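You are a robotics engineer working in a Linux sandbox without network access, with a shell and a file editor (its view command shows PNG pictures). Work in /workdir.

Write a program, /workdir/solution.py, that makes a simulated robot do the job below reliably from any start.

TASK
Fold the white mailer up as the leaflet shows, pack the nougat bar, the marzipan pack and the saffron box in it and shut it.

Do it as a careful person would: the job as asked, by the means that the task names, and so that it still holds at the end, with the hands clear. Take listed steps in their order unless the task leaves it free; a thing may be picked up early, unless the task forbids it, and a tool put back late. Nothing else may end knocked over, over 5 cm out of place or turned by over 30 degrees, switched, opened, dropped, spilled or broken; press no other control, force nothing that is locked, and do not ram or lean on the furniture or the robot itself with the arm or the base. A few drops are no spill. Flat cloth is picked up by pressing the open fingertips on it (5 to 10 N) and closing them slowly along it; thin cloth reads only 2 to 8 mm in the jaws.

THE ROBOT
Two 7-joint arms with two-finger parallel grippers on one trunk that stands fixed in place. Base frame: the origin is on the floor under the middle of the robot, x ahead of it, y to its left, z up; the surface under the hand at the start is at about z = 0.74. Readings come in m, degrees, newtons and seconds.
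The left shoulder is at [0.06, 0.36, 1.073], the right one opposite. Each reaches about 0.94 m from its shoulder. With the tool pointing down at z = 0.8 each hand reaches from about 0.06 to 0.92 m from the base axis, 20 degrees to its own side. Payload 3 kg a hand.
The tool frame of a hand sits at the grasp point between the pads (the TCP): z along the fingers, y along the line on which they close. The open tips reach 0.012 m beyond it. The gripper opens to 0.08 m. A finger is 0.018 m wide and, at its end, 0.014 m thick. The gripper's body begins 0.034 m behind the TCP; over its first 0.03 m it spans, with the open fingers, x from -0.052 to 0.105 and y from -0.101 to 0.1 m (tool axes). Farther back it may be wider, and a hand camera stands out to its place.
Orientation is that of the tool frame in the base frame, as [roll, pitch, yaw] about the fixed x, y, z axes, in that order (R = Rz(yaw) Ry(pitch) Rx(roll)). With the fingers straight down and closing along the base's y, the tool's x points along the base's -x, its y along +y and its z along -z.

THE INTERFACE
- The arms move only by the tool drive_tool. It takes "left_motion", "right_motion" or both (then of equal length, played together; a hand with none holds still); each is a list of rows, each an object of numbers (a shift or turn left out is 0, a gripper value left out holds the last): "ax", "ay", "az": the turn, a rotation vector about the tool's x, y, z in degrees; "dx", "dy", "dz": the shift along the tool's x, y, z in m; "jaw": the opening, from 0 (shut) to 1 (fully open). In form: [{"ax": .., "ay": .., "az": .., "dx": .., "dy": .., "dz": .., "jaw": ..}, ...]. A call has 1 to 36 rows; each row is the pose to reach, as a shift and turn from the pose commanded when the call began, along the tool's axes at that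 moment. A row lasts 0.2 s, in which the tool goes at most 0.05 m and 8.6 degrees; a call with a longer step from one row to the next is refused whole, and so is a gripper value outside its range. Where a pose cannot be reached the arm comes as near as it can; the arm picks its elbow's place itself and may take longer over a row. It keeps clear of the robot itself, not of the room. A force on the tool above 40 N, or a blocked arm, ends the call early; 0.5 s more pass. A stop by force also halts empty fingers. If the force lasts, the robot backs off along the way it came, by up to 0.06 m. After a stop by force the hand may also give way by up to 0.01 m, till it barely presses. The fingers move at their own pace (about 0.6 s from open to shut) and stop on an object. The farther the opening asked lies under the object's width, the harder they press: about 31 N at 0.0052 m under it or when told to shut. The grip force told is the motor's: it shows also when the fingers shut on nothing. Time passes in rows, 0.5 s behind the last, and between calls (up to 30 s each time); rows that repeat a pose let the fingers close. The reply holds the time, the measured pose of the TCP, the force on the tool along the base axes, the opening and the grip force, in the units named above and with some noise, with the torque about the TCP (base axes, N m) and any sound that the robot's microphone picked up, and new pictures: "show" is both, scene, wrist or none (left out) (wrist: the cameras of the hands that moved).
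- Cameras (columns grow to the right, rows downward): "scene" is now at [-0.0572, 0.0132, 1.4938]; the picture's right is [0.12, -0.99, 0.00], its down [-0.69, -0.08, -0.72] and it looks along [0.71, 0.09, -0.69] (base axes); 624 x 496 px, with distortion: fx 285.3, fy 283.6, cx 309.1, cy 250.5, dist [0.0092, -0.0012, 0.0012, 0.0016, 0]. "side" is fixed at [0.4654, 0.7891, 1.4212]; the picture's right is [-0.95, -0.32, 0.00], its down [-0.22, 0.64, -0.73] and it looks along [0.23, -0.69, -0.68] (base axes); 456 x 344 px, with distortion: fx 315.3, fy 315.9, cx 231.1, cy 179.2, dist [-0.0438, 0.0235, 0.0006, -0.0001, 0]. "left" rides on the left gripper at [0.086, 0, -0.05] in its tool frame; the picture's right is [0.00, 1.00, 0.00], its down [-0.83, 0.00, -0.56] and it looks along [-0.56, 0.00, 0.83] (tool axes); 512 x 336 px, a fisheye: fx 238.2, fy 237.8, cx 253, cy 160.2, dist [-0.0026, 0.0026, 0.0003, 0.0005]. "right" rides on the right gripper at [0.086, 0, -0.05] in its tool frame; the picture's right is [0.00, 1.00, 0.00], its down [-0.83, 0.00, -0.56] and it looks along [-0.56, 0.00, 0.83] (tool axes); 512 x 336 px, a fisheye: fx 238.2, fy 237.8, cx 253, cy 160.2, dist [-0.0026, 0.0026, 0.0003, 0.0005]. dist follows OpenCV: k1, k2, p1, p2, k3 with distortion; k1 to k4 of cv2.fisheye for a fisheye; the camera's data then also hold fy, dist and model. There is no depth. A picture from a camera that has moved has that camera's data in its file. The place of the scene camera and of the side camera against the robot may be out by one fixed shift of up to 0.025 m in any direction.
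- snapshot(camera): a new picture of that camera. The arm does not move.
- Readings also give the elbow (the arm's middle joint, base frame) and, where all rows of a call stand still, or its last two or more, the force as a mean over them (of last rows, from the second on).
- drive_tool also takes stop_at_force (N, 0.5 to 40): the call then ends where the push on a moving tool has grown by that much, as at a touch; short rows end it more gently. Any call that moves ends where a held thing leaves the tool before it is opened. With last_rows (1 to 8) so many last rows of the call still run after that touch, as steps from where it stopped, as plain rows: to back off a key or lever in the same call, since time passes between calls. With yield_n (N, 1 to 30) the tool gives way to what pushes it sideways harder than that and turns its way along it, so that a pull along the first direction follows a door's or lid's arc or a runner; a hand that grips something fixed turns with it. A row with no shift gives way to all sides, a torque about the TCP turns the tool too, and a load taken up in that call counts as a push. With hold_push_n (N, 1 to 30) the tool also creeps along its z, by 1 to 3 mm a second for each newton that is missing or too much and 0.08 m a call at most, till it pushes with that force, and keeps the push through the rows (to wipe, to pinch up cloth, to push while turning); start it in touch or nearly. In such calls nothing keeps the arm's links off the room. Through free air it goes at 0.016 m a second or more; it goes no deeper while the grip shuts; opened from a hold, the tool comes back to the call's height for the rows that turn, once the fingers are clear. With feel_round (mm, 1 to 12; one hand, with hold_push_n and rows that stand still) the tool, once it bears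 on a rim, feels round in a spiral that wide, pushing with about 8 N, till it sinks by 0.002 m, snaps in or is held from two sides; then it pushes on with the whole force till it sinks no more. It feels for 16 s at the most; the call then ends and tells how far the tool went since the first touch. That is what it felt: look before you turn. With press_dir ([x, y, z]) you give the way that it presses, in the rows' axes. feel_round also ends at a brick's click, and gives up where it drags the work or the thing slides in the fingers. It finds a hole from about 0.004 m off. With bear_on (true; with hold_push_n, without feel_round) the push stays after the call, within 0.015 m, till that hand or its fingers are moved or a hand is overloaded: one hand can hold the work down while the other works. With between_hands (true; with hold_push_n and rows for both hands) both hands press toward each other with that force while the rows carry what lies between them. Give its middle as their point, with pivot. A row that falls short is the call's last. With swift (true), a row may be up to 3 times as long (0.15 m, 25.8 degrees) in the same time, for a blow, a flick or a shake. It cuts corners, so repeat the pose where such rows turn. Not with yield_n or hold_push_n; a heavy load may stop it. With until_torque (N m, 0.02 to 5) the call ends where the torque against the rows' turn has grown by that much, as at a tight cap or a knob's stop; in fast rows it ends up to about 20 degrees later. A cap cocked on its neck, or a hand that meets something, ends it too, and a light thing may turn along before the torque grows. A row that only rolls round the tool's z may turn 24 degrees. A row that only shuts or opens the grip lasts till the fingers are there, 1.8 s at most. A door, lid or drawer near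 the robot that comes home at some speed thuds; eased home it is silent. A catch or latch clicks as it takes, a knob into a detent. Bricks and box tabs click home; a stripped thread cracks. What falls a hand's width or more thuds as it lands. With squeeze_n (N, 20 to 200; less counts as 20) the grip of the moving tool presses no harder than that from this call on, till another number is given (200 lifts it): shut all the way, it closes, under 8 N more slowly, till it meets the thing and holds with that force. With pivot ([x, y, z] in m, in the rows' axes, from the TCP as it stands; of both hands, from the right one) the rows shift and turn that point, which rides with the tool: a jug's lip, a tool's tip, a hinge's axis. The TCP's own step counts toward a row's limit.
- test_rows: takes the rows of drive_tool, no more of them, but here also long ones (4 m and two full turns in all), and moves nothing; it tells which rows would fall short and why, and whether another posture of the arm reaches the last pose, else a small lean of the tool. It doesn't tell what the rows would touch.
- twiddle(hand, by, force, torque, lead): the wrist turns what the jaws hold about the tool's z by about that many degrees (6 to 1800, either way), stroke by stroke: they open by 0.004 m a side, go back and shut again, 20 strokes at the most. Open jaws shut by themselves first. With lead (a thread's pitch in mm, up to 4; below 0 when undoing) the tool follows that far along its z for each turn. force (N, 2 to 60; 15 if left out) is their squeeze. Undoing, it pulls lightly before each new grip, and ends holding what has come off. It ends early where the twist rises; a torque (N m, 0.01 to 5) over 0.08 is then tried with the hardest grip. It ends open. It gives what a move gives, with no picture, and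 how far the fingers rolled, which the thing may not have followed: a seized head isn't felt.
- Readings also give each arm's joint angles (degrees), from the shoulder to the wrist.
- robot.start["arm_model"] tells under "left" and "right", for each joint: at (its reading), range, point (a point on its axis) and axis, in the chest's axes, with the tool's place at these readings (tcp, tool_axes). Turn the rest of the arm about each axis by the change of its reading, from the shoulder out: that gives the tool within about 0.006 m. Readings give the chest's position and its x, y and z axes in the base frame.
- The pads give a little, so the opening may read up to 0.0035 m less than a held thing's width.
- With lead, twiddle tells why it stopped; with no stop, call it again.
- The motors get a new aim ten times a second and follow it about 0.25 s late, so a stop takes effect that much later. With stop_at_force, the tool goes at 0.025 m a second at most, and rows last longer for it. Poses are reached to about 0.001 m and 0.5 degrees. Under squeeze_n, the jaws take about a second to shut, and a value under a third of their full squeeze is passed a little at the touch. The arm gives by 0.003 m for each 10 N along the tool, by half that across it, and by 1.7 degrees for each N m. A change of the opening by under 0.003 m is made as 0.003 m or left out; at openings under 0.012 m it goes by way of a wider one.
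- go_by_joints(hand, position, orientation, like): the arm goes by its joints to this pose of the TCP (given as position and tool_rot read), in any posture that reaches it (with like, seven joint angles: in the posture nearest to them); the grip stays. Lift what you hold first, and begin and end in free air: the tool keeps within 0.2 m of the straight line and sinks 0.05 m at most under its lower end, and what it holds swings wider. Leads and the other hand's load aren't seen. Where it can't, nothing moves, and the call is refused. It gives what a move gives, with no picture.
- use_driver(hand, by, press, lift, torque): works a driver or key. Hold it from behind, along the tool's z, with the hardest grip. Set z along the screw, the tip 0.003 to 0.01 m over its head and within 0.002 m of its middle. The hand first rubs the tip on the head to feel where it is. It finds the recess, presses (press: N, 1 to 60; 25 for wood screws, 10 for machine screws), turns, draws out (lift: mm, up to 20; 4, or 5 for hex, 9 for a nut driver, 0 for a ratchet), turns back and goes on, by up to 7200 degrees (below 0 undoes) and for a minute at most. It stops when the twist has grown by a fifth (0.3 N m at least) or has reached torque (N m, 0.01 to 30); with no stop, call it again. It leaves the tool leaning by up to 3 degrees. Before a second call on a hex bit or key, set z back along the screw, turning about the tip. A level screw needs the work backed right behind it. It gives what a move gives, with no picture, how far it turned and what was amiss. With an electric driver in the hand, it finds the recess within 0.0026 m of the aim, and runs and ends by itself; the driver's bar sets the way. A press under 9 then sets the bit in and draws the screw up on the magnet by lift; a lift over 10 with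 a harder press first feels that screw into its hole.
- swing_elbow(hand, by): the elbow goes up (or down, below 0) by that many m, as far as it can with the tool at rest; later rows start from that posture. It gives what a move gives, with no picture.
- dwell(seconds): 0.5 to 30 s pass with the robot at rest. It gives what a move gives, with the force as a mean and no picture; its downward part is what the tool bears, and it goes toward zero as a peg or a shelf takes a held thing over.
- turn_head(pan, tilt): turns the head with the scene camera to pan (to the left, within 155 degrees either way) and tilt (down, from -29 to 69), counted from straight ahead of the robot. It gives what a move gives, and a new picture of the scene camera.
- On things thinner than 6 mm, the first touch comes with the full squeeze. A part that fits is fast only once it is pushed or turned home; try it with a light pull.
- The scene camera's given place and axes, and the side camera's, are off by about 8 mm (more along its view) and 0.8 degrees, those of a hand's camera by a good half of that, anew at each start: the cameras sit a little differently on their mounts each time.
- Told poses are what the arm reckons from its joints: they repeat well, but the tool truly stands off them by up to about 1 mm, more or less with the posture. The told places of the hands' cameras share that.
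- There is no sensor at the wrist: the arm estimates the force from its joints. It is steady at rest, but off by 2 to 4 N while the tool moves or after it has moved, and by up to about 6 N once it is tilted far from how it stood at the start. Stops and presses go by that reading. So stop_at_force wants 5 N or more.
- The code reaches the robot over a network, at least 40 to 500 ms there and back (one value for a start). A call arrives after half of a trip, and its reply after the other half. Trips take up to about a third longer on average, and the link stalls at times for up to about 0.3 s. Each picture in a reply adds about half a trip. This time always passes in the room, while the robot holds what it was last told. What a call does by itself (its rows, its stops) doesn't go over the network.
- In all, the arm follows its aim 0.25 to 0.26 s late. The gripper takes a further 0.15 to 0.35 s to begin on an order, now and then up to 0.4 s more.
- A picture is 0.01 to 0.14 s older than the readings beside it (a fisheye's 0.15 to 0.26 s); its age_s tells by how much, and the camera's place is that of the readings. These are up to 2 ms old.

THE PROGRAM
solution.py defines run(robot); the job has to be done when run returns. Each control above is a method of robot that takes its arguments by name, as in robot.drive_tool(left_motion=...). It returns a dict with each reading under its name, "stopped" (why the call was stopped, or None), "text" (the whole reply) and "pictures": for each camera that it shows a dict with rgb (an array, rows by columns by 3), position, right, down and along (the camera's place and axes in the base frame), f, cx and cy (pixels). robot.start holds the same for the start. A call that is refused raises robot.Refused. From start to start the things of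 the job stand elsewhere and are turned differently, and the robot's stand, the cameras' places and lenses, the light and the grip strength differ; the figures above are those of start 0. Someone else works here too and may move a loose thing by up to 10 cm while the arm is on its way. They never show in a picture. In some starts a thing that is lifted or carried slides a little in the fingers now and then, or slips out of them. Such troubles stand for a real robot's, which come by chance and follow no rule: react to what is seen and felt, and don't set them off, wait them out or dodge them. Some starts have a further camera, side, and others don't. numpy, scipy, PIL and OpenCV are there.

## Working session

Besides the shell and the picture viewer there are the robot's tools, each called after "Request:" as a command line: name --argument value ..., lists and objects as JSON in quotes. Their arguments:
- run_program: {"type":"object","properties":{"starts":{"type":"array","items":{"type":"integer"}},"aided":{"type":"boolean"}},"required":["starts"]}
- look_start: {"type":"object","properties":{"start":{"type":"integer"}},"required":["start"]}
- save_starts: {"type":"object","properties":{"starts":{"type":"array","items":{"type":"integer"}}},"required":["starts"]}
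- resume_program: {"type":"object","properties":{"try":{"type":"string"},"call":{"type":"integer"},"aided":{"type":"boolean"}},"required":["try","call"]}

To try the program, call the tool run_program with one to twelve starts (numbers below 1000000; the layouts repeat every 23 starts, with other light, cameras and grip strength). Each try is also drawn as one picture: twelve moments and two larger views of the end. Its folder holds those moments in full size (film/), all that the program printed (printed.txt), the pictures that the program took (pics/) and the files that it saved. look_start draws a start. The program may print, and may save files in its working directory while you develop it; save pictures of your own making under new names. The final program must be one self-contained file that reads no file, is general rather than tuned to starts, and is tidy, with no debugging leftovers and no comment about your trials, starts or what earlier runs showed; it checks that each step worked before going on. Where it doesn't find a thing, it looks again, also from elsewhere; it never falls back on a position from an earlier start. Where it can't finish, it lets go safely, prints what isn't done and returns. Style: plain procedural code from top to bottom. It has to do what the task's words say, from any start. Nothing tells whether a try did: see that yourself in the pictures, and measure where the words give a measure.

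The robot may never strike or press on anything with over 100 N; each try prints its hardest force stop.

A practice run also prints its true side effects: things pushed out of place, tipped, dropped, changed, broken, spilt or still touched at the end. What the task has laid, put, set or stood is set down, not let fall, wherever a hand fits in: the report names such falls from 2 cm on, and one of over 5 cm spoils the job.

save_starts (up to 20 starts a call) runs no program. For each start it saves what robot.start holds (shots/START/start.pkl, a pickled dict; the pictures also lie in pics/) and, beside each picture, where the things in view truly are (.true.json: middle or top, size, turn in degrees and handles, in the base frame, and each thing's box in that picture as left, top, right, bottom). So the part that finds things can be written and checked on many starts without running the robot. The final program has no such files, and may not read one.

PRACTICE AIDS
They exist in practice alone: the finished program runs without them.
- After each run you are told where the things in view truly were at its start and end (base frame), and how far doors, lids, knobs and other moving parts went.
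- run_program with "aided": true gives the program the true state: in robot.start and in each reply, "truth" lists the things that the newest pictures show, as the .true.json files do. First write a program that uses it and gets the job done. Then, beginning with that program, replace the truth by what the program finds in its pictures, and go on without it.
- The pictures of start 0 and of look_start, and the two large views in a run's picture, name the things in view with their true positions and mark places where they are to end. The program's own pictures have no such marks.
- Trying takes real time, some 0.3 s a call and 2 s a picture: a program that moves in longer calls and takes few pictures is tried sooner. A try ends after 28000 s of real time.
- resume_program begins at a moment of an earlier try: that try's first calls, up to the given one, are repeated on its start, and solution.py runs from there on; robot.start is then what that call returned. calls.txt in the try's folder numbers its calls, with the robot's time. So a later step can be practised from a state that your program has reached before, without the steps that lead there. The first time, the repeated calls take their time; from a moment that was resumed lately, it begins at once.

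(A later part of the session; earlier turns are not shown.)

```bash
cd /workdir && sed -n '/^def run/,$p' runs/082_start18/solution.py
```

```text
def run(robot):
    begin(robot); S['brief']=0
    S['box']=flat(S['tfloor']); scoop(1); st('scooped','right scene'); print(S['pinch'][:3,3])
    raise_front('right'); slide('right',level((570,80),-20)); fold_front('right'); st('folded','right scene')
    press_front(); st('pressed','right scene'); mark('pressed')
    take_front(1); st('taken','right scene')
    fold_back(); S['tangles']['lid']=-38; move({'right':wall_hold(lift=-2)}); st('back','right scene'); mark('back')
    slide('right',level((530,110),-65)); fold_ears(-1); st('ears','right scene'); park('left'); prebend(-1); st('prebent','right scene')
    slide('right',level((565,30),-15)); st('slid','right scene'); mark('slid')
    take_flap(); release('right'); st('free','right scene')
    reach_under('right',-1,17); raise_side('right',-1,17); stand_back(); st('stood','right scene')
    roll_in('right',-1); click_in('right',-1); mark('clicked1'); S['brief']=1
    S['box']=flat(truth('right scene')[0])
    move({'right':side_hold(-1,z=27)},jaw={'right':25}); move({'right':side_hold(-1,z=23)},step=1.5); grip('right',0,squeeze_n=200)
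    fold_flap(); park('left'); st('flap','right scene')
    carry('right',level((580,150),90)); release('right')
    S['box']=flat(truth('right scene')[0]); take_corner('right'); st('corner','right scene'); mark('corner')
    travel('left',S['box']@tool((230,40,160),270,20,0))
    fold_last_ears('left')
    move({'right':wall_hold(88,roll=-10)},twist=3); reach_under('left',1,21); move({'right':wall_hold(88,lift=-1)},twist=3)
    raise_side('left',1,21); roll_in('left',1); click_in('left',1); mark('clicked2')
    move({'left':side_hold(1,z=28)},jaw={'left':25}); move({'left':side_hold(1,z=25)},step=1.5); grip('left',0,squeeze_n=200)
    release('right'); move({'right':shift(0,-150,60)@S['right']}); swing('right',tool((560,-270,950),200))
    carry('left',level((570,100),-90),way=90); release('left')
    move({'left':shift(0,80,100)@S['left']}); travel('left',tool((560,340,1000),130))
    S['box']=flat(truth('right scene')[0]); mark('turned')
    for name in GOODS:
        for k in range(3):
            try: pack(name); break
            except Trouble as e: print(name,e); truth('right scene')
    move({'right':tool((540,-120,980),210)}); mark('packed')
    S['box']=flat(truth('right scene')[0])
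    fold_wings(); crush_flap(24); tuck_wings(); tuck_flap(); press_lid()
```

```bash
cd /workdir && cat col.py k2.py k3.py ik.py lay.py rect.py mont.py top.py
```

```text
import numpy as np,cv2
exec(open('lib.py').read()); exec(open('steps.py').read())
np.set_printoptions(precision=1,suppress=True,linewidth=200,legacy="1.25")
PTS={}
for n,(_,_,_,o) in PANELS.items():
    o=np.array(o,np.float32); g=np.mgrid[o[:,0].min():o[:,0].max():4,o[:,1].min():o[:,1].max():4].reshape(2,-1).T
    g=[p for p in g if cv2.pointPolygonTest(o,tuple(map(float,p)),False)>0]
    for a,b in zip(o,np.roll(o,-1,0)): g+=list(np.linspace(a,b,int(np.linalg.norm(a-b)/2)+2))
    PTS[n]=np.c_[np.array(g),np.full(len(g),1.5)]
def parts(w):
    P={'body':[(-31,31,-101,101,-112,-46)],'block':[(-52,-31,-35,35,-102,-60)],'cam':[(31,105,-22,22,-85,-46)],'wrist':[(-44,44,-44,44,-260,-112)],'tip':[],'finger':[]}
    for s in(-1,1):
        for k,(x,a,b,z0,z1) in(('tip',(9,0,14,-18,0)),('finger',(10,2,16,-25,-18)),('finger',(10.5,8,28,-46,-25))):
            y=sorted((s*(w/2+a),s*(w/2+b))); P[k].append((-x,x,y[0],y[1],z0,z1))
    return P
def dist(p,b):
    b=np.array(b).reshape(3,2); q=np.abs(p-b.mean(1))-(b[:,1]-b[:,0])/2
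    return (np.linalg.norm(np.maximum(q,0),axis=1)+np.minimum(q.max(1),0)).min()
def angs(**k):
    A={n:0. for n in CREASES}
    for n in CREASES:
        a={'front':'FW','back':'BW','lid':'L','flap':'TF'}[n] if isinstance(n,str) else 'lr'[n[1]>0]+''.join(w[0] for w in n[0].split()).upper()
        A[n]=k.get(a,0.)
    return A
def gap(T,w,A,names=None,which=None,floor=np.eye(4)):
    F=panel_frames(floor,A); out=[]
    for n in names or PANELS:
        p=apply(inv(T)@F[n],PTS[n])
        for k,bs in parts(w).items():
            if which is None or k in which: out.append((round(min(dist(p,b) for b in bs)-1.5,1),k,n))
    return sorted(out,key=lambda t:t[0])
def low(T,w):
    return min((round(apply(T,[(x,y,z) for x in b[:2] for y in b[2:4] for z in b[4:]])[:,2].min(),1),k) for k,bs in parts(w).items() for b in bs)
def fine(Ts,step=3):
    o=[Ts[0]]
    for a,b in zip(Ts,Ts[1:]):
        n=int(max(np.linalg.norm(a[:3,3]-b[:3,3])/step,np.linalg.norm(rotvec(inv(a)@b))/3))+1; o+=[between(a,b,(i+1)/n) for i in range(n)]
    return o
def pushed(Ts,w,A,name,sign=1):
    """angles that a panel takes as the hand passes through Ts"""
    A=dict(A); out=[]; A0=A[name]
    for a,b in zip(Ts,Ts[1:]):
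        for T in fine([a,b]):
            A[name]=sign*max(sign*A[name]-3,sign*A0)
            while gap(T,w,A,[name])[0][0]<0 and abs(A[name])<200: A[name]+=sign
        out.append(A[name])
    return np.array(out)
def show(Ts,w,As,skip=()):
    for T,A in zip(Ts,As): print(T[:3,3],low(T,w),[g for g in gap(T,w,A) if g[2] not in skip][:3])
import numpy as np, ik
exec(open('lib.py').read())
def wr(h,T):
    n=-T[:3,2]; r=T[:3,3]+222*n-np.array([60,360 if h=='left' else -360,1073]); a=r@n
    return np.hypot(a,np.sqrt(r@r-a*a)-88)
def chain(h,Ts,q=None,show=True):
    q=np.array(q if q is not None else ik.M[h]['at'],float); p,R=ik.fk(h,q); A=np.eye(4); A[:3,:3]=R; A[:3,3]=p*1000; A=A@shift(0,0,12); worst=0
    for T in Ts:
        n=int(max(np.linalg.norm(T[:3,3]-A[:3,3])/80,np.linalg.norm(rotvec(inv(A)@T))/15))+1
        for i in range(n):
            P=between(A,T,(i+1)/n)@shift(0,0,-12); q,e=ik.ik(h,(P[:3,3]/1000,P[:3,:3]),q,20 if i<n-1 else 40)
        A=T; worst=max(worst,e)
        if show: print(h,np.round(q).astype(int),'err %.1f reach %.0f'%(e,wr(h,T)),'wrist',np.round(ik.fk(h,q,True)[2][4],2),'cam az %.0f'%heading(T))
    return q,worst
if __name__=='__main__':
  GA=tool((41,-97,1.5),0,90,-90)
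  GB=shift(-105,193,1.5)@tool((0,0,0),-135,90,135); print(np.round(GB,2))
  for yaw in(-45,-20):
    B=level((530,80),yaw); PA=[];PB=[]
    for hh,e,F,b,L in((70,28,54,6,-2),(30,14,60,70,-20),(0,0,60,110,-55),(0,0,60,150,-90),(0,0,60,85,-43)):
        A={n:0 for n in CREASES}; A.update(front=F,back=b,lid=L); Fr=panel_frames(B@shift(0,0,hh)@turn(X,e,(0,-56.5,1.5)),A)
        PA.append(Fr['front']@GA); PB.append(Fr['wing',-1]@GB)
    chain('right',PA); chain('left',[tool((450,400,1000),90)]+PB)
from col import *
import k2,ik
S['box']=np.eye(4); A=angs(FW=89,BW=89,L=44,TF=52,lFE=90,lBE=90,lO=90,lT=90,lI=90,rFE=90,rBE=90,rO=90,rT=90,rI=90,lW=88,rW=88)
def cloud(T,w):
    return np.vstack([apply(T,np.mgrid[b[0]:b[1]:5j,b[2]:b[3]:12j,b[4]:b[5]:7j].reshape(3,-1).T) for bs in parts(w).values() for b in bs])
def apart(T1,w1,T2,w2):
    p=apply(inv(T2),cloud(T1,w1)); return min(dist(p,b) for bs in parts(w2).values() for b in bs)
def on_flap(flap, lid=45,u=5,start=45):
    front = apply(crease('back', 89) @ crease('lid', start) @ crease('flap', flap), (u, 270, 0))
    return turn(X, lid - start, (0, 56.5, 68.5)) @ tool(front + 23 * Y, 0)
def on_lid(lid,u=5):
    return tool(apply(crease('back', 89) @ crease('lid', lid), (u, 199, 0)) - 30 * Y, 0)
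if __name__=='__main__':
  for u in(5,20,30):
    R=[(on_flap(f,l,u),46) for l,f in((45,66),(45,80),(45,95),(45,116),(55,116),(64,116))]+[(on_lid(65,u),60),(on_lid(85,u),60)]
    for uu,az,lean in((-53,132,42),(-65,132,42),(-65,132,47),(-65,145,47)):
        T=tool((uu,72.5,52),az,lean,az)
        print(u,uu,az,lean,low(T,0),gap(T,0,A)[:2],[round(apart(T,0,*r)) for r in R],[round(np.linalg.norm(apply(T,(0,0,-222))-apply(r[0],(0,0,-222)))) for r in R],round(k2.wr('left',level((570,100),-90)@T)))
import pickle,numpy as np
from scipy.spatial.transform import Rotation as Rot
from scipy.optimize import least_squares
ST=pickle.load(open('/workdir/shots/2/start.pkl','rb')); M=ST['arm_model']; C=np.array([0,0,1.073])
def rod(a,t):
    K=np.array([[0,-a[2],a[1]],[a[2],0,-a[0]],[-a[1],a[0],0]]); return np.eye(3)+np.sin(t)*K+(1-np.cos(t))*K@K
def fk(h,q,pts=False):
    m=M[h]; R=np.eye(3); t=np.zeros(3); P=[];A=[]
    for i in range(7):
        p=np.array(m['point'][i]); a=np.array(m['axis'][i]); a=a/np.linalg.norm(a)
        P.append(R@p+t+C); A.append(R@a)
        r=rod(a,np.radians(q[i]-m['at'][i])); t=t+R@(p-r@p); R=R@r
    out=R@np.array(m['tcp'])+t+C, R@np.array(m['tool_axes']).T
    return out+(np.array(P),np.array(A)) if pts else out
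def ik(h,pose,q0,n=60):
    lo,hi=np.array(M[h]['range']).T; q=np.array(q0,float); mid=(lo+hi)/2; half=(hi-lo)/2
    for it in range(n):
        p,R,P,A=fk(h,q,True)
        e=np.r_[pose[0]-p,0.2*Rot.from_matrix(pose[1]@R.T).as_rotvec()]
        J=np.vstack([np.cross(A,p-P).T,0.2*A.T])
        x=(q-mid)/half; g=-0.5*x**9; g[2]-=0.1*x[2]
        Ji=J.T@np.linalg.inv(J@J.T+1e-4*np.eye(6))
        d=Ji@e+((np.eye(7)-Ji@J)@g if it<n-8 else 0)
        d*=min(1,0.3/np.abs(d).max()); q=np.clip(q+np.degrees(d),lo,hi)
    return q,np.linalg.norm(e)*1000
def chain(h,poses,q0=None,show=True):
    from base import lerp,nsteps
    q=np.array(q0 if q0 is not None else M[h]['at'],float); a=fk(h,q); worst=0
    for b in poses:
        n=nsteps(a,b,0.08,15)
        for i in range(n): q,e=ik(h,lerp(a,b,(i+1)/n),q,20 if i<n-1 else 40)
        a=b; worst=max(worst,e)
        if show: print(h,np.round(q).astype(int),'err %.1f'%e,'elbow',np.round(fk(h,q,True)[2][3],2),'wrist',np.round(fk(h,q,True)[2][4],2))
    return q,worst
import json,glob,numpy as np
def layout(s):
    T={}
    for f in glob.glob(f'/workdir/shots/{s}/pics/*.true.json'):
        for t in json.load(open(f))['things']: T[t['name']]=t
    return T
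if __name__=='__main__':
  for s in range(23):
    T=layout(s); m=T['white mailer']; g=T.get('goods tray') or dict(T.get('marzipan pack') or dict(centre=[9,9,9],yaw=0),size=[0.17,0.27])
    y=np.radians(m['yaw']); R=np.array([[np.cos(y),-np.sin(y)],[np.sin(y),np.cos(y)]]); c=np.array(m['centre'][:2])
    y=np.radians(g['yaw']); G=np.array([[np.cos(y),-np.sin(y)],[np.sin(y),np.cos(y)]]); gc=np.array(g['centre'][:2])
    d=[]
    for u in(-50,50):
        p=c+R@[u/1000,-0.1235]; q=np.abs(G.T@(p-gc))-np.array(g['size'][:2])/2; d.append(np.linalg.norm(np.maximum(q,0))*1000)
    print(s,c,m['yaw'],'FW edge',np.round(c+R@[0,-0.1235],2),'tray',gc,g['yaw'],'gap',np.round(d),[n for n in T if 'mailer' not in n and n not in('goods tray','nougat bar','saffron box','marzipan pack')])
import json,cv2,numpy as np
def load(f):
    c=json.load(open(f[:-4]+'.json')); c['rgb']=cv2.imread(f)[:,:,::-1].copy(); return c
def project(c,P):
    P=np.asarray(P,float)-np.array(c['position'])
    x=P@np.array(c['right']);y=P@np.array(c['down']);z=P@np.array(c['along'])
    k=c.get('dist',[0]*5)
    if c.get('model')=='fisheye':
        r=np.hypot(x,y)+1e-12;t=np.arctan2(r,z);td=t*(1+k[0]*t**2+k[1]*t**4+k[2]*t**6+k[3]*t**8)
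        a,b=x/r*td,y/r*td
    else:
        x=x/z;y=y/z;r2=x*x+y*y;g=1+k[0]*r2+k[1]*r2**2+k[4]*r2**3
        a=x*g+2*k[2]*x*y+k[3]*(r2+2*x*x);b=y*g+k[2]*(r2+2*y*y)+2*k[3]*x*y
    return np.stack([c['cx']+c['f']*a,c['cy']+c.get('fy',c['f'])*b],-1)
def rectify(c,o,yaw,us,vs,z):
    U,V=np.meshgrid(us,vs);y=np.radians(yaw)
    P=np.stack([o[0]+U*np.cos(y)-V*np.sin(y),o[1]+U*np.sin(y)+V*np.cos(y),U*0+z],-1)
    q=project(c,P).astype(np.float32)
    return cv2.remap(c['rgb'],q[...,0],q[...,1],cv2.INTER_CUBIC)
if __name__=='__main__':
    c=load('runs/003_start0/pics/010_left.png')
    us=np.arange(-0.26,0.26,0.0003);vs=np.arange(0.31,-0.15,-0.0003)
    im=rectify(c,(0.637,0.217),-8.7,us,vs,0.743)[:,:,::-1].copy()
    for u in np.arange(-0.25,0.26,0.05):
        x=int(round((u+0.26)/0.0003));cv2.line(im,(x,0),(x,2000),(255,0,0),1);cv2.putText(im,'%.2f'%u,(x+2,14),0,0.5,(255,255,255))
    for v in np.arange(-0.1,0.31,0.05):
        x=int(round((0.31-v)/0.0003));cv2.line(im,(0,x),(2000,x),(255,0,0),1);cv2.putText(im,'%.2f'%v,(2,x-2),0,0.5,(255,255,255))
    cv2.imwrite('m.png',im)
import sys,cv2,numpy as np
# mont.py out cols scale rot files...
out,cols,sc,rot=sys.argv[1],int(sys.argv[2]),float(sys.argv[3]),int(sys.argv[4])
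ims=[]
for f in sys.argv[5:]:
    i=cv2.imread(f)
    if rot and ('left' in f.split('/')[-1] or 'right' in f.split('/')[-1]): i=i[::-1,::-1]
    i=cv2.resize(i,None,fx=sc,fy=sc,interpolation=cv2.INTER_CUBIC if sc>1 else cv2.INTER_AREA)
    cv2.putText(i,f.split('/')[-1][:-4],(4,14),0,0.5,(0,255,255),1)
    ims.append(i)
h=max(i.shape[0] for i in ims); w=max(i.shape[1] for i in ims)
rows=(len(ims)+cols-1)//cols
M=np.zeros((rows*h,cols*w,3),np.uint8)
for k,i in enumerate(ims): M[k//cols*h:k//cols*h+i.shape[0],k%cols*w:k%cols*w+i.shape[1]]=i
cv2.imwrite(out,M)
from rect import *
ims=[]
for s in range(23):
    c=load(f'shots/{s}/pics/000_scene.png')
    us=np.arange(-0.9,0.7,0.005);vs=np.arange(1.25,0.15,-0.005)
    im=rectify(c,(0,0),-90,us,vs,0.74)[:,:,::-1].copy()
    for y in np.arange(-0.6,0.81,0.2):
        x=int(round((-y+0.9)/0.005));cv2.line(im,(x,0),(x,2000),(255,0,0) if abs(y)>.01 else (0,0,255),1)
    for v in np.arange(0.2,1.21,0.2):
        x=int(round((1.25-v)/0.005));cv2.line(im,(0,x),(2000,x),(255,0,0) if abs(v-.4)>.01 else (0,0,255),1)
    cv2.putText(im,str(s),(4,14),0,0.5,(0,255,255))
    ims.append(im)
ims.append(ims[0]*0)
cv2.imwrite('m.png',np.vstack([np.hstack(ims[i*4:i*4+4]) for i in range(6)]))
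```

```bash
cd /workdir && ls runs | tail -12; ls runs/082_start18 runs/082_start18/pics | head -30; ls runs/082_start18/pics | wc -l; cat runs/082_start25/log.txt | cut -c1-200 | head -30
```

```text
077_start2
078_start2
079_start2
080_start2
081_start2
082_start18
082_start20
082_start25
082_start4
083_start18
083_start25
084_start2
runs/082_start18:
calls.txt
film
film.png
log.txt
mark_back.pkl
mark_clicked1.pkl
mark_clicked2.pkl
mark_corner.pkl
mark_entered.pkl
mark_packed.pkl
mark_pressed.pkl
mark_slid.pkl
mark_turned.pkl
pics
printed.txt
solution.py

runs/082_start18/pics:
000_left.json
000_left.png
000_right.json
000_right.png
000_scene.json
000_scene.png
000_side.json
000_side.png
004_right.json
004_right.png
024_right.json
412
22 scooped l[-161  170  257] F[ 1 -1  0] w0 r[ 40 -71  89] F[-1 -1 -2] w3 box [ 0 11 35] [-28   0   0] | FW=10 BW=22
22 [ 40.6 -98.1   1.5]
30 folded l[ 79 326 257] F[0 0 1] w0 r[ 39 -61  43] F[-1  0  3] w3 box [ 0 -1  0] [0 0 0] | FW=85 BW=9
38 154 l[ 44 165   6] F[2 4 6] w0 r[41  7 27] F[ 1 -8  3] w35 box [ 1 20  1] [-1  0  0] | FW=138 lFE=-5 rFE=-5
41 157 l[ 44 164   6] F[2 3 6] w0 r[41  8 25] F[ 1 -7  5] w35 box [ 1 21  0] [0 0 0] | FW=139 lFE=-6 rFE=-6
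44 160 l[ 44 164   6] F[2 3 6] w0 r[41  9 24] F[ 1 -8  8] w35 box [ 1 22  0] [0 0 0] | FW=141 lFE=-9 rFE=-9
47 163 l[ 44 164   6] F[2 3 6] w0 r[41 10 23] F[ 0 -9 10] w35 box [ 1 22  0] [0 0 1] | FW=143 lFE=-13 rFE=-13
50 166 l[ 44 164   6] F[2 3 5] w0 r[41 11 22] F[  1 -10  14] w35 box [ 1 22  0] [0 0 1] | FW=145 lFE=-17 rFE=-17
54 pressed l[ 41 162 106] F[ 0 -2  1] w0 r[ 40 -42  90] F[1 0 0] w34 box [ 1 22  5] [-5  0  0] | FW=84 BW=5 lFE=-4 rFE=-4
64 taken l[ 42 140 106] F[-1 -2  0] w0 r[ 68 -60  43] F[2 1 1] w3 box [0 0 0] [0 0 0] | FW=85 BW=5 rFE=-4
80 back l[-197  225  141] F[0 0 1] w0 r[ 67 -56  43] F[2 0 2] w3 box [1 0 0] [0 0 0] | FW=90 BW=52 lFE=-4 rFE=-5
95 ears l[-381    0  253] F[3 0 0] w0 r[ 67 -57  43] F[0 1 6] w3 box [0 0 0] [0 0 0] | FW=90 BW=51 lFE=78 lBE=62 rFE=-5
100 prebent l[-385  124  273] F[ 2 -1  1] w0 r[ 67 -56  44] F[-1  0  6] w3 box [-1  0  1] [0 1 0] | FW=90 BW=50 lFE=77 lBE=62 lO=13 rFE=-5
104 slid l[-207  442  273] F[ 2 -1  1] w0 r[ 67 -56  44] F[ 0 -1  6] w3 box [-1  1  1] [0 0 0] | FW=90 BW=50 lFE=77 lBE=62 lO=14 rFE=-5
112 pinched l[ 46 181 173] F[ 0 -3  1] w3 r[ 68 -56  44] F[1 1 6] w3 box [0 1 1] [0 0 0] | FW=90 BW=73 L=-26 lFE=77 rFE=-5
113 [ 43.7 272.7   1.7]
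117 free l[ 46 181 173] F[ 0 -3  1] w3 r[ 81 -57  89] F[ 1  1 -1] w30 box [0 1 1] [0 0 0] | FW=84 BW=73 L=-27 rFE=-5
122 90 l[ 46 181 173] F[ 1 -3  1] w3 r[-107   -5  119] F[-1  0 -2] w0 box [ 1 -1  1] [1 0 0] | FW=79 BW=71 L=-27 lFE=89 lBE=88 lO=86 lT=7 lI=7
125 stood l[ 46  81 217] F[1 0 2] w3 r[-107   -5  120] F[-1  0  0] w0 box [ 2 -3  2] [1 0 0] | FW=79 BW=92 L=-16 TF=3 lFE=89 lBE=89 lO=88 lT=5 lI=4
130 down l[ 46  81 217] F[ 0 -1  2] w3 r[-88  -4  31] F[ 2 -1  1] w50 box [ 2 -5  1] [1 0 0] | FW=80 BW=91 L=-16 TF=3 lFE=89 lBE=89 lO=88 lT=72 lI=77
134 squeeze l[ 46  81 217] F[1 0 2] w3 r[-95  -5  30] F[2 0 0] w10 box [-1 -6  2] [1 1 0] | FW=81 BW=91 L=-15 TF=3 lFE=90 lBE=90 lO=90 lT=67 lI=111
135 []
137 press l[ 45  80 215] F[-1 -2 -4] w3 r[-95  -2  26] F[ 1 -4 22] w9 box [ 1 -5  0] [0 0 0] | FW=82 BW=91 L=-13 TF=2 lFE=90 lBE=90 lO=90 lT=66 lI=114
141 squeeze l[ 46  81 217] F[1 0 3] w3 r[-96  -5  30] F[1 0 0] w9 box [-1 -5  2] [1 1 0] | FW=82 BW=91 L=-15 TF=3 lFE=90 lBE=90 lO=90 lT=65 lI=115
142 []
144 press l[ 45  80 215] F[-1 -1 -4] w3 r[-94  -3  27] F[ 0 -4 22] w9 box [ 1 -4  0] [0 0 0] | FW=82 BW=91 L=-12 TF=2 lFE=90 lBE=90 lO=90 lT=65 lI=115
148 squeeze l[ 46  81 217] F[2 1 2] w3 r[-95  -4  29] F[2 0 0] w9 box [ 0 -6  2] [1 1 0] | FW=82 BW=90 L=-14 TF=3 lFE=90 lBE=90 lO=90 lT=63 lI=116
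149 []
151 press l[ 45  80 215] F[-1 -1 -4] w3 r[-94  -3  27] F[ 2 -3 22] w9 box [ 1 -5  0] [0 0 0] | FW=82 BW=90 L=-12 TF=2 lFE=90 lBE=90 lO=90 lT=64 lI=116
155 squeeze l[ 46  81 217] F[2 0 1] w3 r[-96  -5  30] F[2 1 0] w9 box [-1 -6  2] [1 1 0] | FW=82 BW=90 L=-14 TF=3 lFE=90 lBE=90 lO=90 lT=62 lI=117
```

```bash
cd /workdir && python3 top.py && python3 lay.py | cut -c1-170
```

```text
0 [0.637 0.217] -9.0 FW edge [0.62 0.1 ] tray [ 0.63  -0.172] -27.0 gap [125. 113.] []
1 [0.532 0.142] -85.0 FW edge [0.41 0.13] tray [ 0.57  -0.229] -86.0 gap [336. 236.] []
2 [0.589 0.194] -89.0 FW edge [0.47 0.19] tray [ 0.588 -0.269] -85.0 gap [435. 335.] []
3 [0.572 0.283] -124.0 FW edge [0.47 0.35] tray [ 0.577 -0.092] 44.0 gap [333. 267.] []
4 [0.636 0.171] -25.0 FW edge [0.58 0.06] tray [ 0.57  -0.244] -105.0 gap [220. 203.] []
5 [0.532 0.056] -58.0 FW edge [ 0.43 -0.01] tray [ 0.666 -0.316] -122.0 gap [284. 187.] []
6 [0.555 0.249] -98.0 FW edge [0.43 0.27] tray [ 0.664 -0.198] -156.0 gap [426. 341.] []
7 [0.663 0.187] -13.0 FW edge [0.64 0.07] tray [ 0.68 -0.18] -98.0 gap [157. 149.] []
8 [0.541 0.176] 0.0 FW edge [0.54 0.05] tray [ 0.648 -0.098] 1.0 gap [72. 16.] []
9 [0.608 0.164] 40.0 FW edge [0.69 0.07] tray [ 0.601 -0.248] -153.0 gap [131. 220.] []
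10 [0.677 0.221] -47.0 FW edge [0.59 0.14] tray [ 0.785 -0.16 ] -40.0 gap [307. 208.] []
11 [ 0.582 -0.038] 39.0 FW edge [ 0.66 -0.13] tray [ 0.615 -0.331] 138.0 gap [21. 91.] []
12 [0.618 0.204] -2.0 FW edge [0.61 0.08] tray [ 0.588 -0.116] 110.0 gap [110.  72.] []
13 [0.683 0.226] 11.0 FW edge [0.71 0.1 ] tray [ 0.725 -0.231] -151.0 gap [184. 187.] []
14 [0.574 0.238] 25.0 FW edge [0.63 0.13] tray [ 0.466 -0.114] -10.0 gap [101. 174.] []
15 [0.531 0.216] -63.0 FW edge [0.42 0.16] tray [ 0.606 -0.126] -121.0 gap [232. 134.] []
16 [0.499 0.045] -124.0 FW edge [0.4  0.11] tray [ 0.554 -0.278] 59.0 gap [297. 237.] []
17 [0.501 0.309] -67.0 FW edge [0.39 0.26] tray [ 0.649 -0.14 ] -103.0 gap [374. 274.] []
18 [0.581 0.266] -57.0 FW edge [0.48 0.2 ] tray [ 0.593 -0.225] -78.0 gap [400. 307.] []
19 [0.616 0.035] 9.0 FW edge [ 0.64 -0.09] tray [ 0.699 -0.362] 9.0 gap [147. 147.] []
20 [0.598 0.124] -61.0 FW edge [0.49 0.06] tray [ 0.552 -0.336] -159.0 gap [310. 211.] []
21 [0.521 0.239] -86.0 FW edge [0.4  0.23] tray [ 0.476 -0.148] 49.0 gap [278. 178.] []
22 [0.562 0.257] -79.0 FW edge [0.44 0.23] tray [ 0.652 -0.106] -104.0 gap [295. 198.] []
```

View /workdir/m.png

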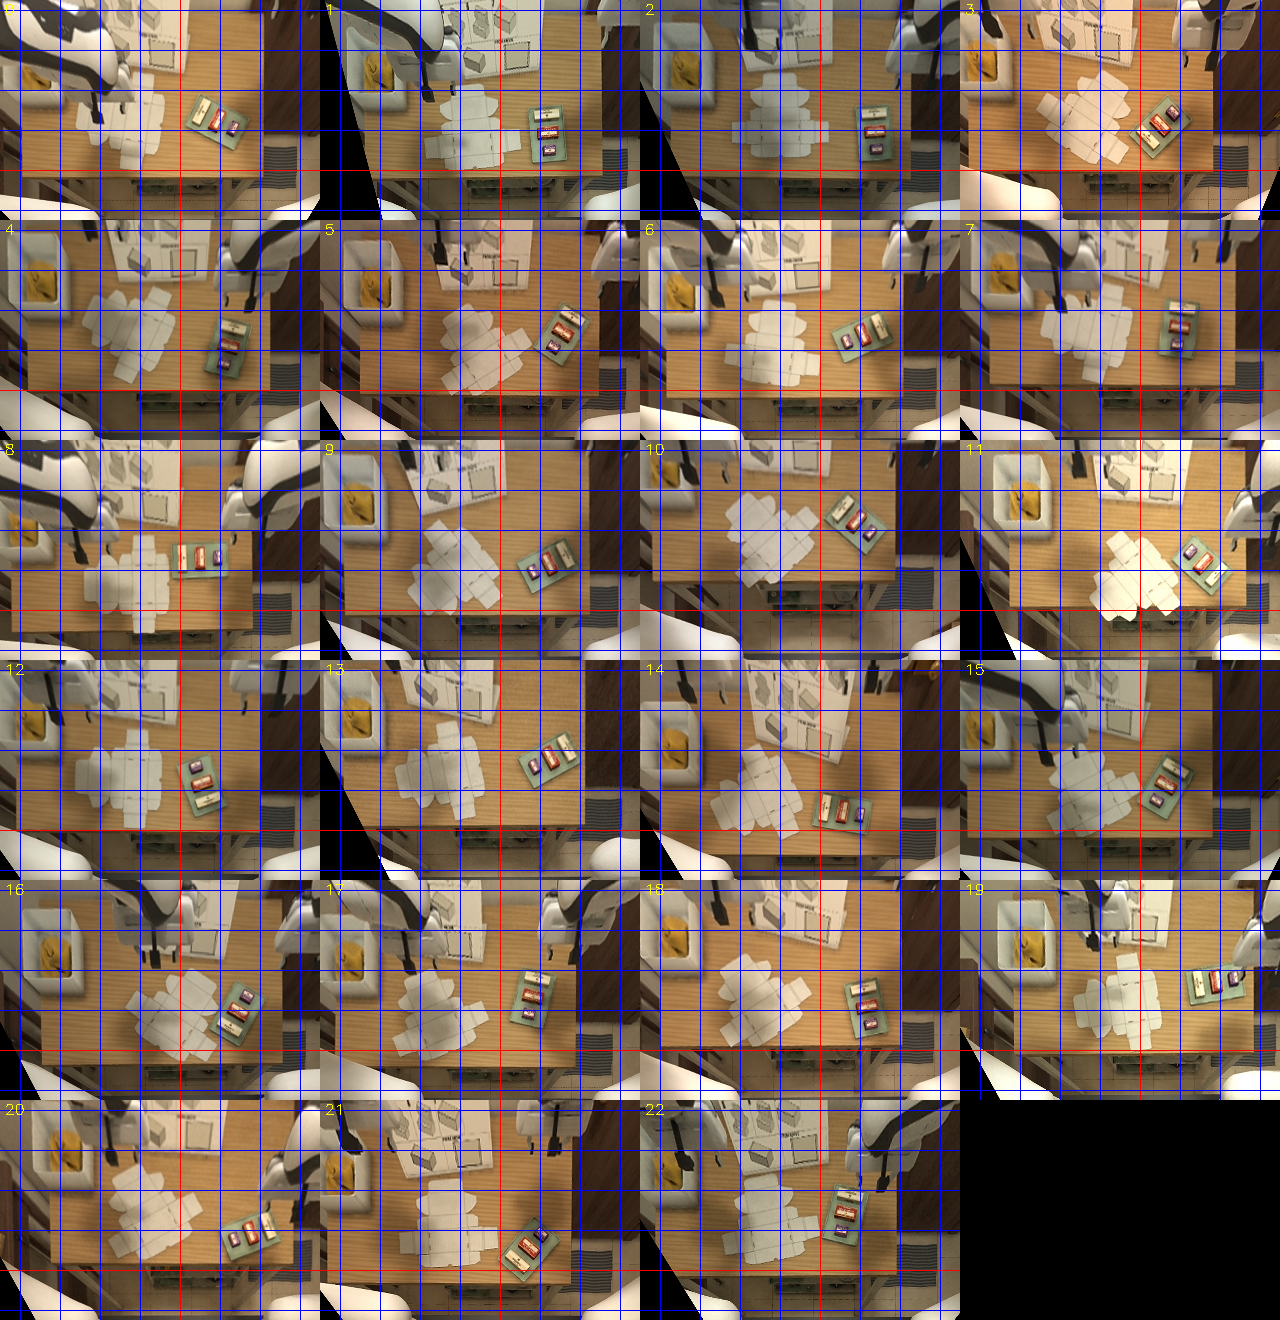

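```bash
cd /workdir && ls runs/082_start18/pics/*.png | xargs -n1 basename | tr '\n' ' ' | cut -c1-3000; cat runs/082_start18/log.txt | cut -c1-60 | awk '{printf "%s %s; ", $1,$2}'
```

```text
000_left.png 000_right.png 000_scene.png 000_side.png 004_right.png 024_right.png 025_scene.png 026_right.png 027_scene.png 036_right.png 037_scene.png 046_right.png 047_scene.png 049_right.png 050_scene.png 052_right.png 053_scene.png 055_right.png 056_scene.png 060_right.png 061_scene.png 062_right.png 063_scene.png 071_right.png 072_scene.png 091_right.png 092_scene.png 110_right.png 111_scene.png 116_right.png 117_scene.png 120_right.png 121_scene.png 122_left.png 123_scene.png 129_left.png 130_scene.png 131_scene.png 134_right.png 135_scene.png 140_right.png 141_scene.png 143_right.png 144_scene.png 148_right.png 149_scene.png 152_right.png 153_scene.png 155_right.png 156_scene.png 159_right.png 160_scene.png 162_right.png 163_scene.png 164_right.png 165_scene.png 169_left.png 170_scene.png 172_left.png 173_scene.png 175_left.png 176_scene.png 178_left.png 179_scene.png 181_left.png 182_scene.png 187_right.png 188_scene.png 193_right.png 194_scene.png 198_right.png 199_scene.png 205_left.png 206_scene.png 209_left.png 210_scene.png 212_left.png 213_scene.png 219_left.png 220_scene.png 224_left.png 225_scene.png 228_left.png 229_scene.png 231_left.png 232_scene.png 234_left.png 235_scene.png 250_right.png 251_scene.png 262_right.png 263_scene.png 273_right.png 275_scene.png 285_right.png 286_scene.png 288_right.png 289_scene.png 293_left.png 294_right.png 295_scene.png 298_left.png 299_right.png 300_scene.png 302_left.png 303_right.png 304_scene.png 306_left.png 307_right.png 308_scene.png 310_left.png 311_right.png 312_scene.png 314_left.png 315_right.png 316_scene.png 318_left.png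 319_right.png 320_scene.png 323_left.png 324_right.png 325_scene.png 326_left.png 327_right.png 328_scene.png 332_left.png 333_right.png 334_scene.png 336_left.png 337_right.png 338_scene.png 340_left.png 341_right.png 342_scene.png 344_left.png 345_right.png 346_scene.png 349_left.png 350_right.png 351_scene.png 353_left.png 354_right.png 355_scene.png 358_left.png 359_right.png 360_scene.png 362_left.png 363_right.png 364_scene.png 366_left.png 367_right.png 368_scene.png 370_left.png 371_right.png 372_scene.png 374_left.png 375_right.png 376_scene.png 378_left.png 379_right.png 380_scene.png 383_left.png 384_right.png 385_scene.png 386_left.png 387_right.png 388_scene.png 392_left.png 393_right.png 394_scene.png 397_left.png 398_right.png 399_scene.png 401_left.png 402_right.png 403_scene.png 405_left.png 406_right.png 407_scene.png 409_left.png 410_right.png 411_scene.png 413_left.png 414_right.png 415_scene.png 417_left.png 418_right.png 419_scene.png 421_left.png 422_right.png 423_scene.png 425_left.png 426_right.png 427_scene.png 430_left.png 431_right.png 432_scene.png 434_left.png 435_right.png 436_scene.png 438_left.png 439_right.png 440_scene.png 442_left.png 443_right.png 444_scene.png 
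22 scooped; 22 [; 30 folded; 38 154; 41 157; 44 160; 47 163; 51 pressed; 61 taken; 77 back; 92 ears; 97 prebent; 101 slid; 109 pinched; 110 [; 114 free; 119 90; 122 stood; 127 down; 131 squeeze; 134 rock; 138 squeeze; 139 ['heard:; 141 press; 151 (-50,; 154 (-105,; 157 (-112,; 160 (-55,; 166 flap; 177 corner; 183 back; 187 front; 190 ears; 197 90; 202 down; 206 squeeze; 209 rock; 210 ['heard:; 212 press; 238 out; 238 [-28.1; 249 out; 249 [25.9; 260 out; 260 [; 269 at; 269 [; 274 (50,; 274 [; 278 (-25,; 278 [; 282 (-25,; 282 [; 286 (-25,; 286 [; 290 (-25,; 290 [; 294 (-8,; 294 [; 299 free; 299 [; 308 130; 312 w44; 316 w34; 320 w24; 325 crushed; 334 ready; 334 [; 338 squeezed; 342 skewed; 346 15; 350 30; 354 50; 354 [; 359 one; 368 on; 368 [; 373 left; 377 109; 381 119; 385 55; 389 67; 393 opened; 397 85; 397 []; 401 off; 406 70; 406 []; 410 66; 410 []; 414 off; 418 later; 
```

```bash
cd /workdir && p=runs/082_start18/pics; python3 mont.py m.png 4 0.8 0 $p/{004_right,026_right,060_right,062_right,091_right,120_right,122_left,164_right,187_right,193_right,250_right,288_right,323_left,326_left,362_left,443_right}.png; python3 mont.py m2.png 3 0.8 0 $p/{025,061,092,121,188,251,289,364,444}_scene.png
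```

```text
(no output)
```

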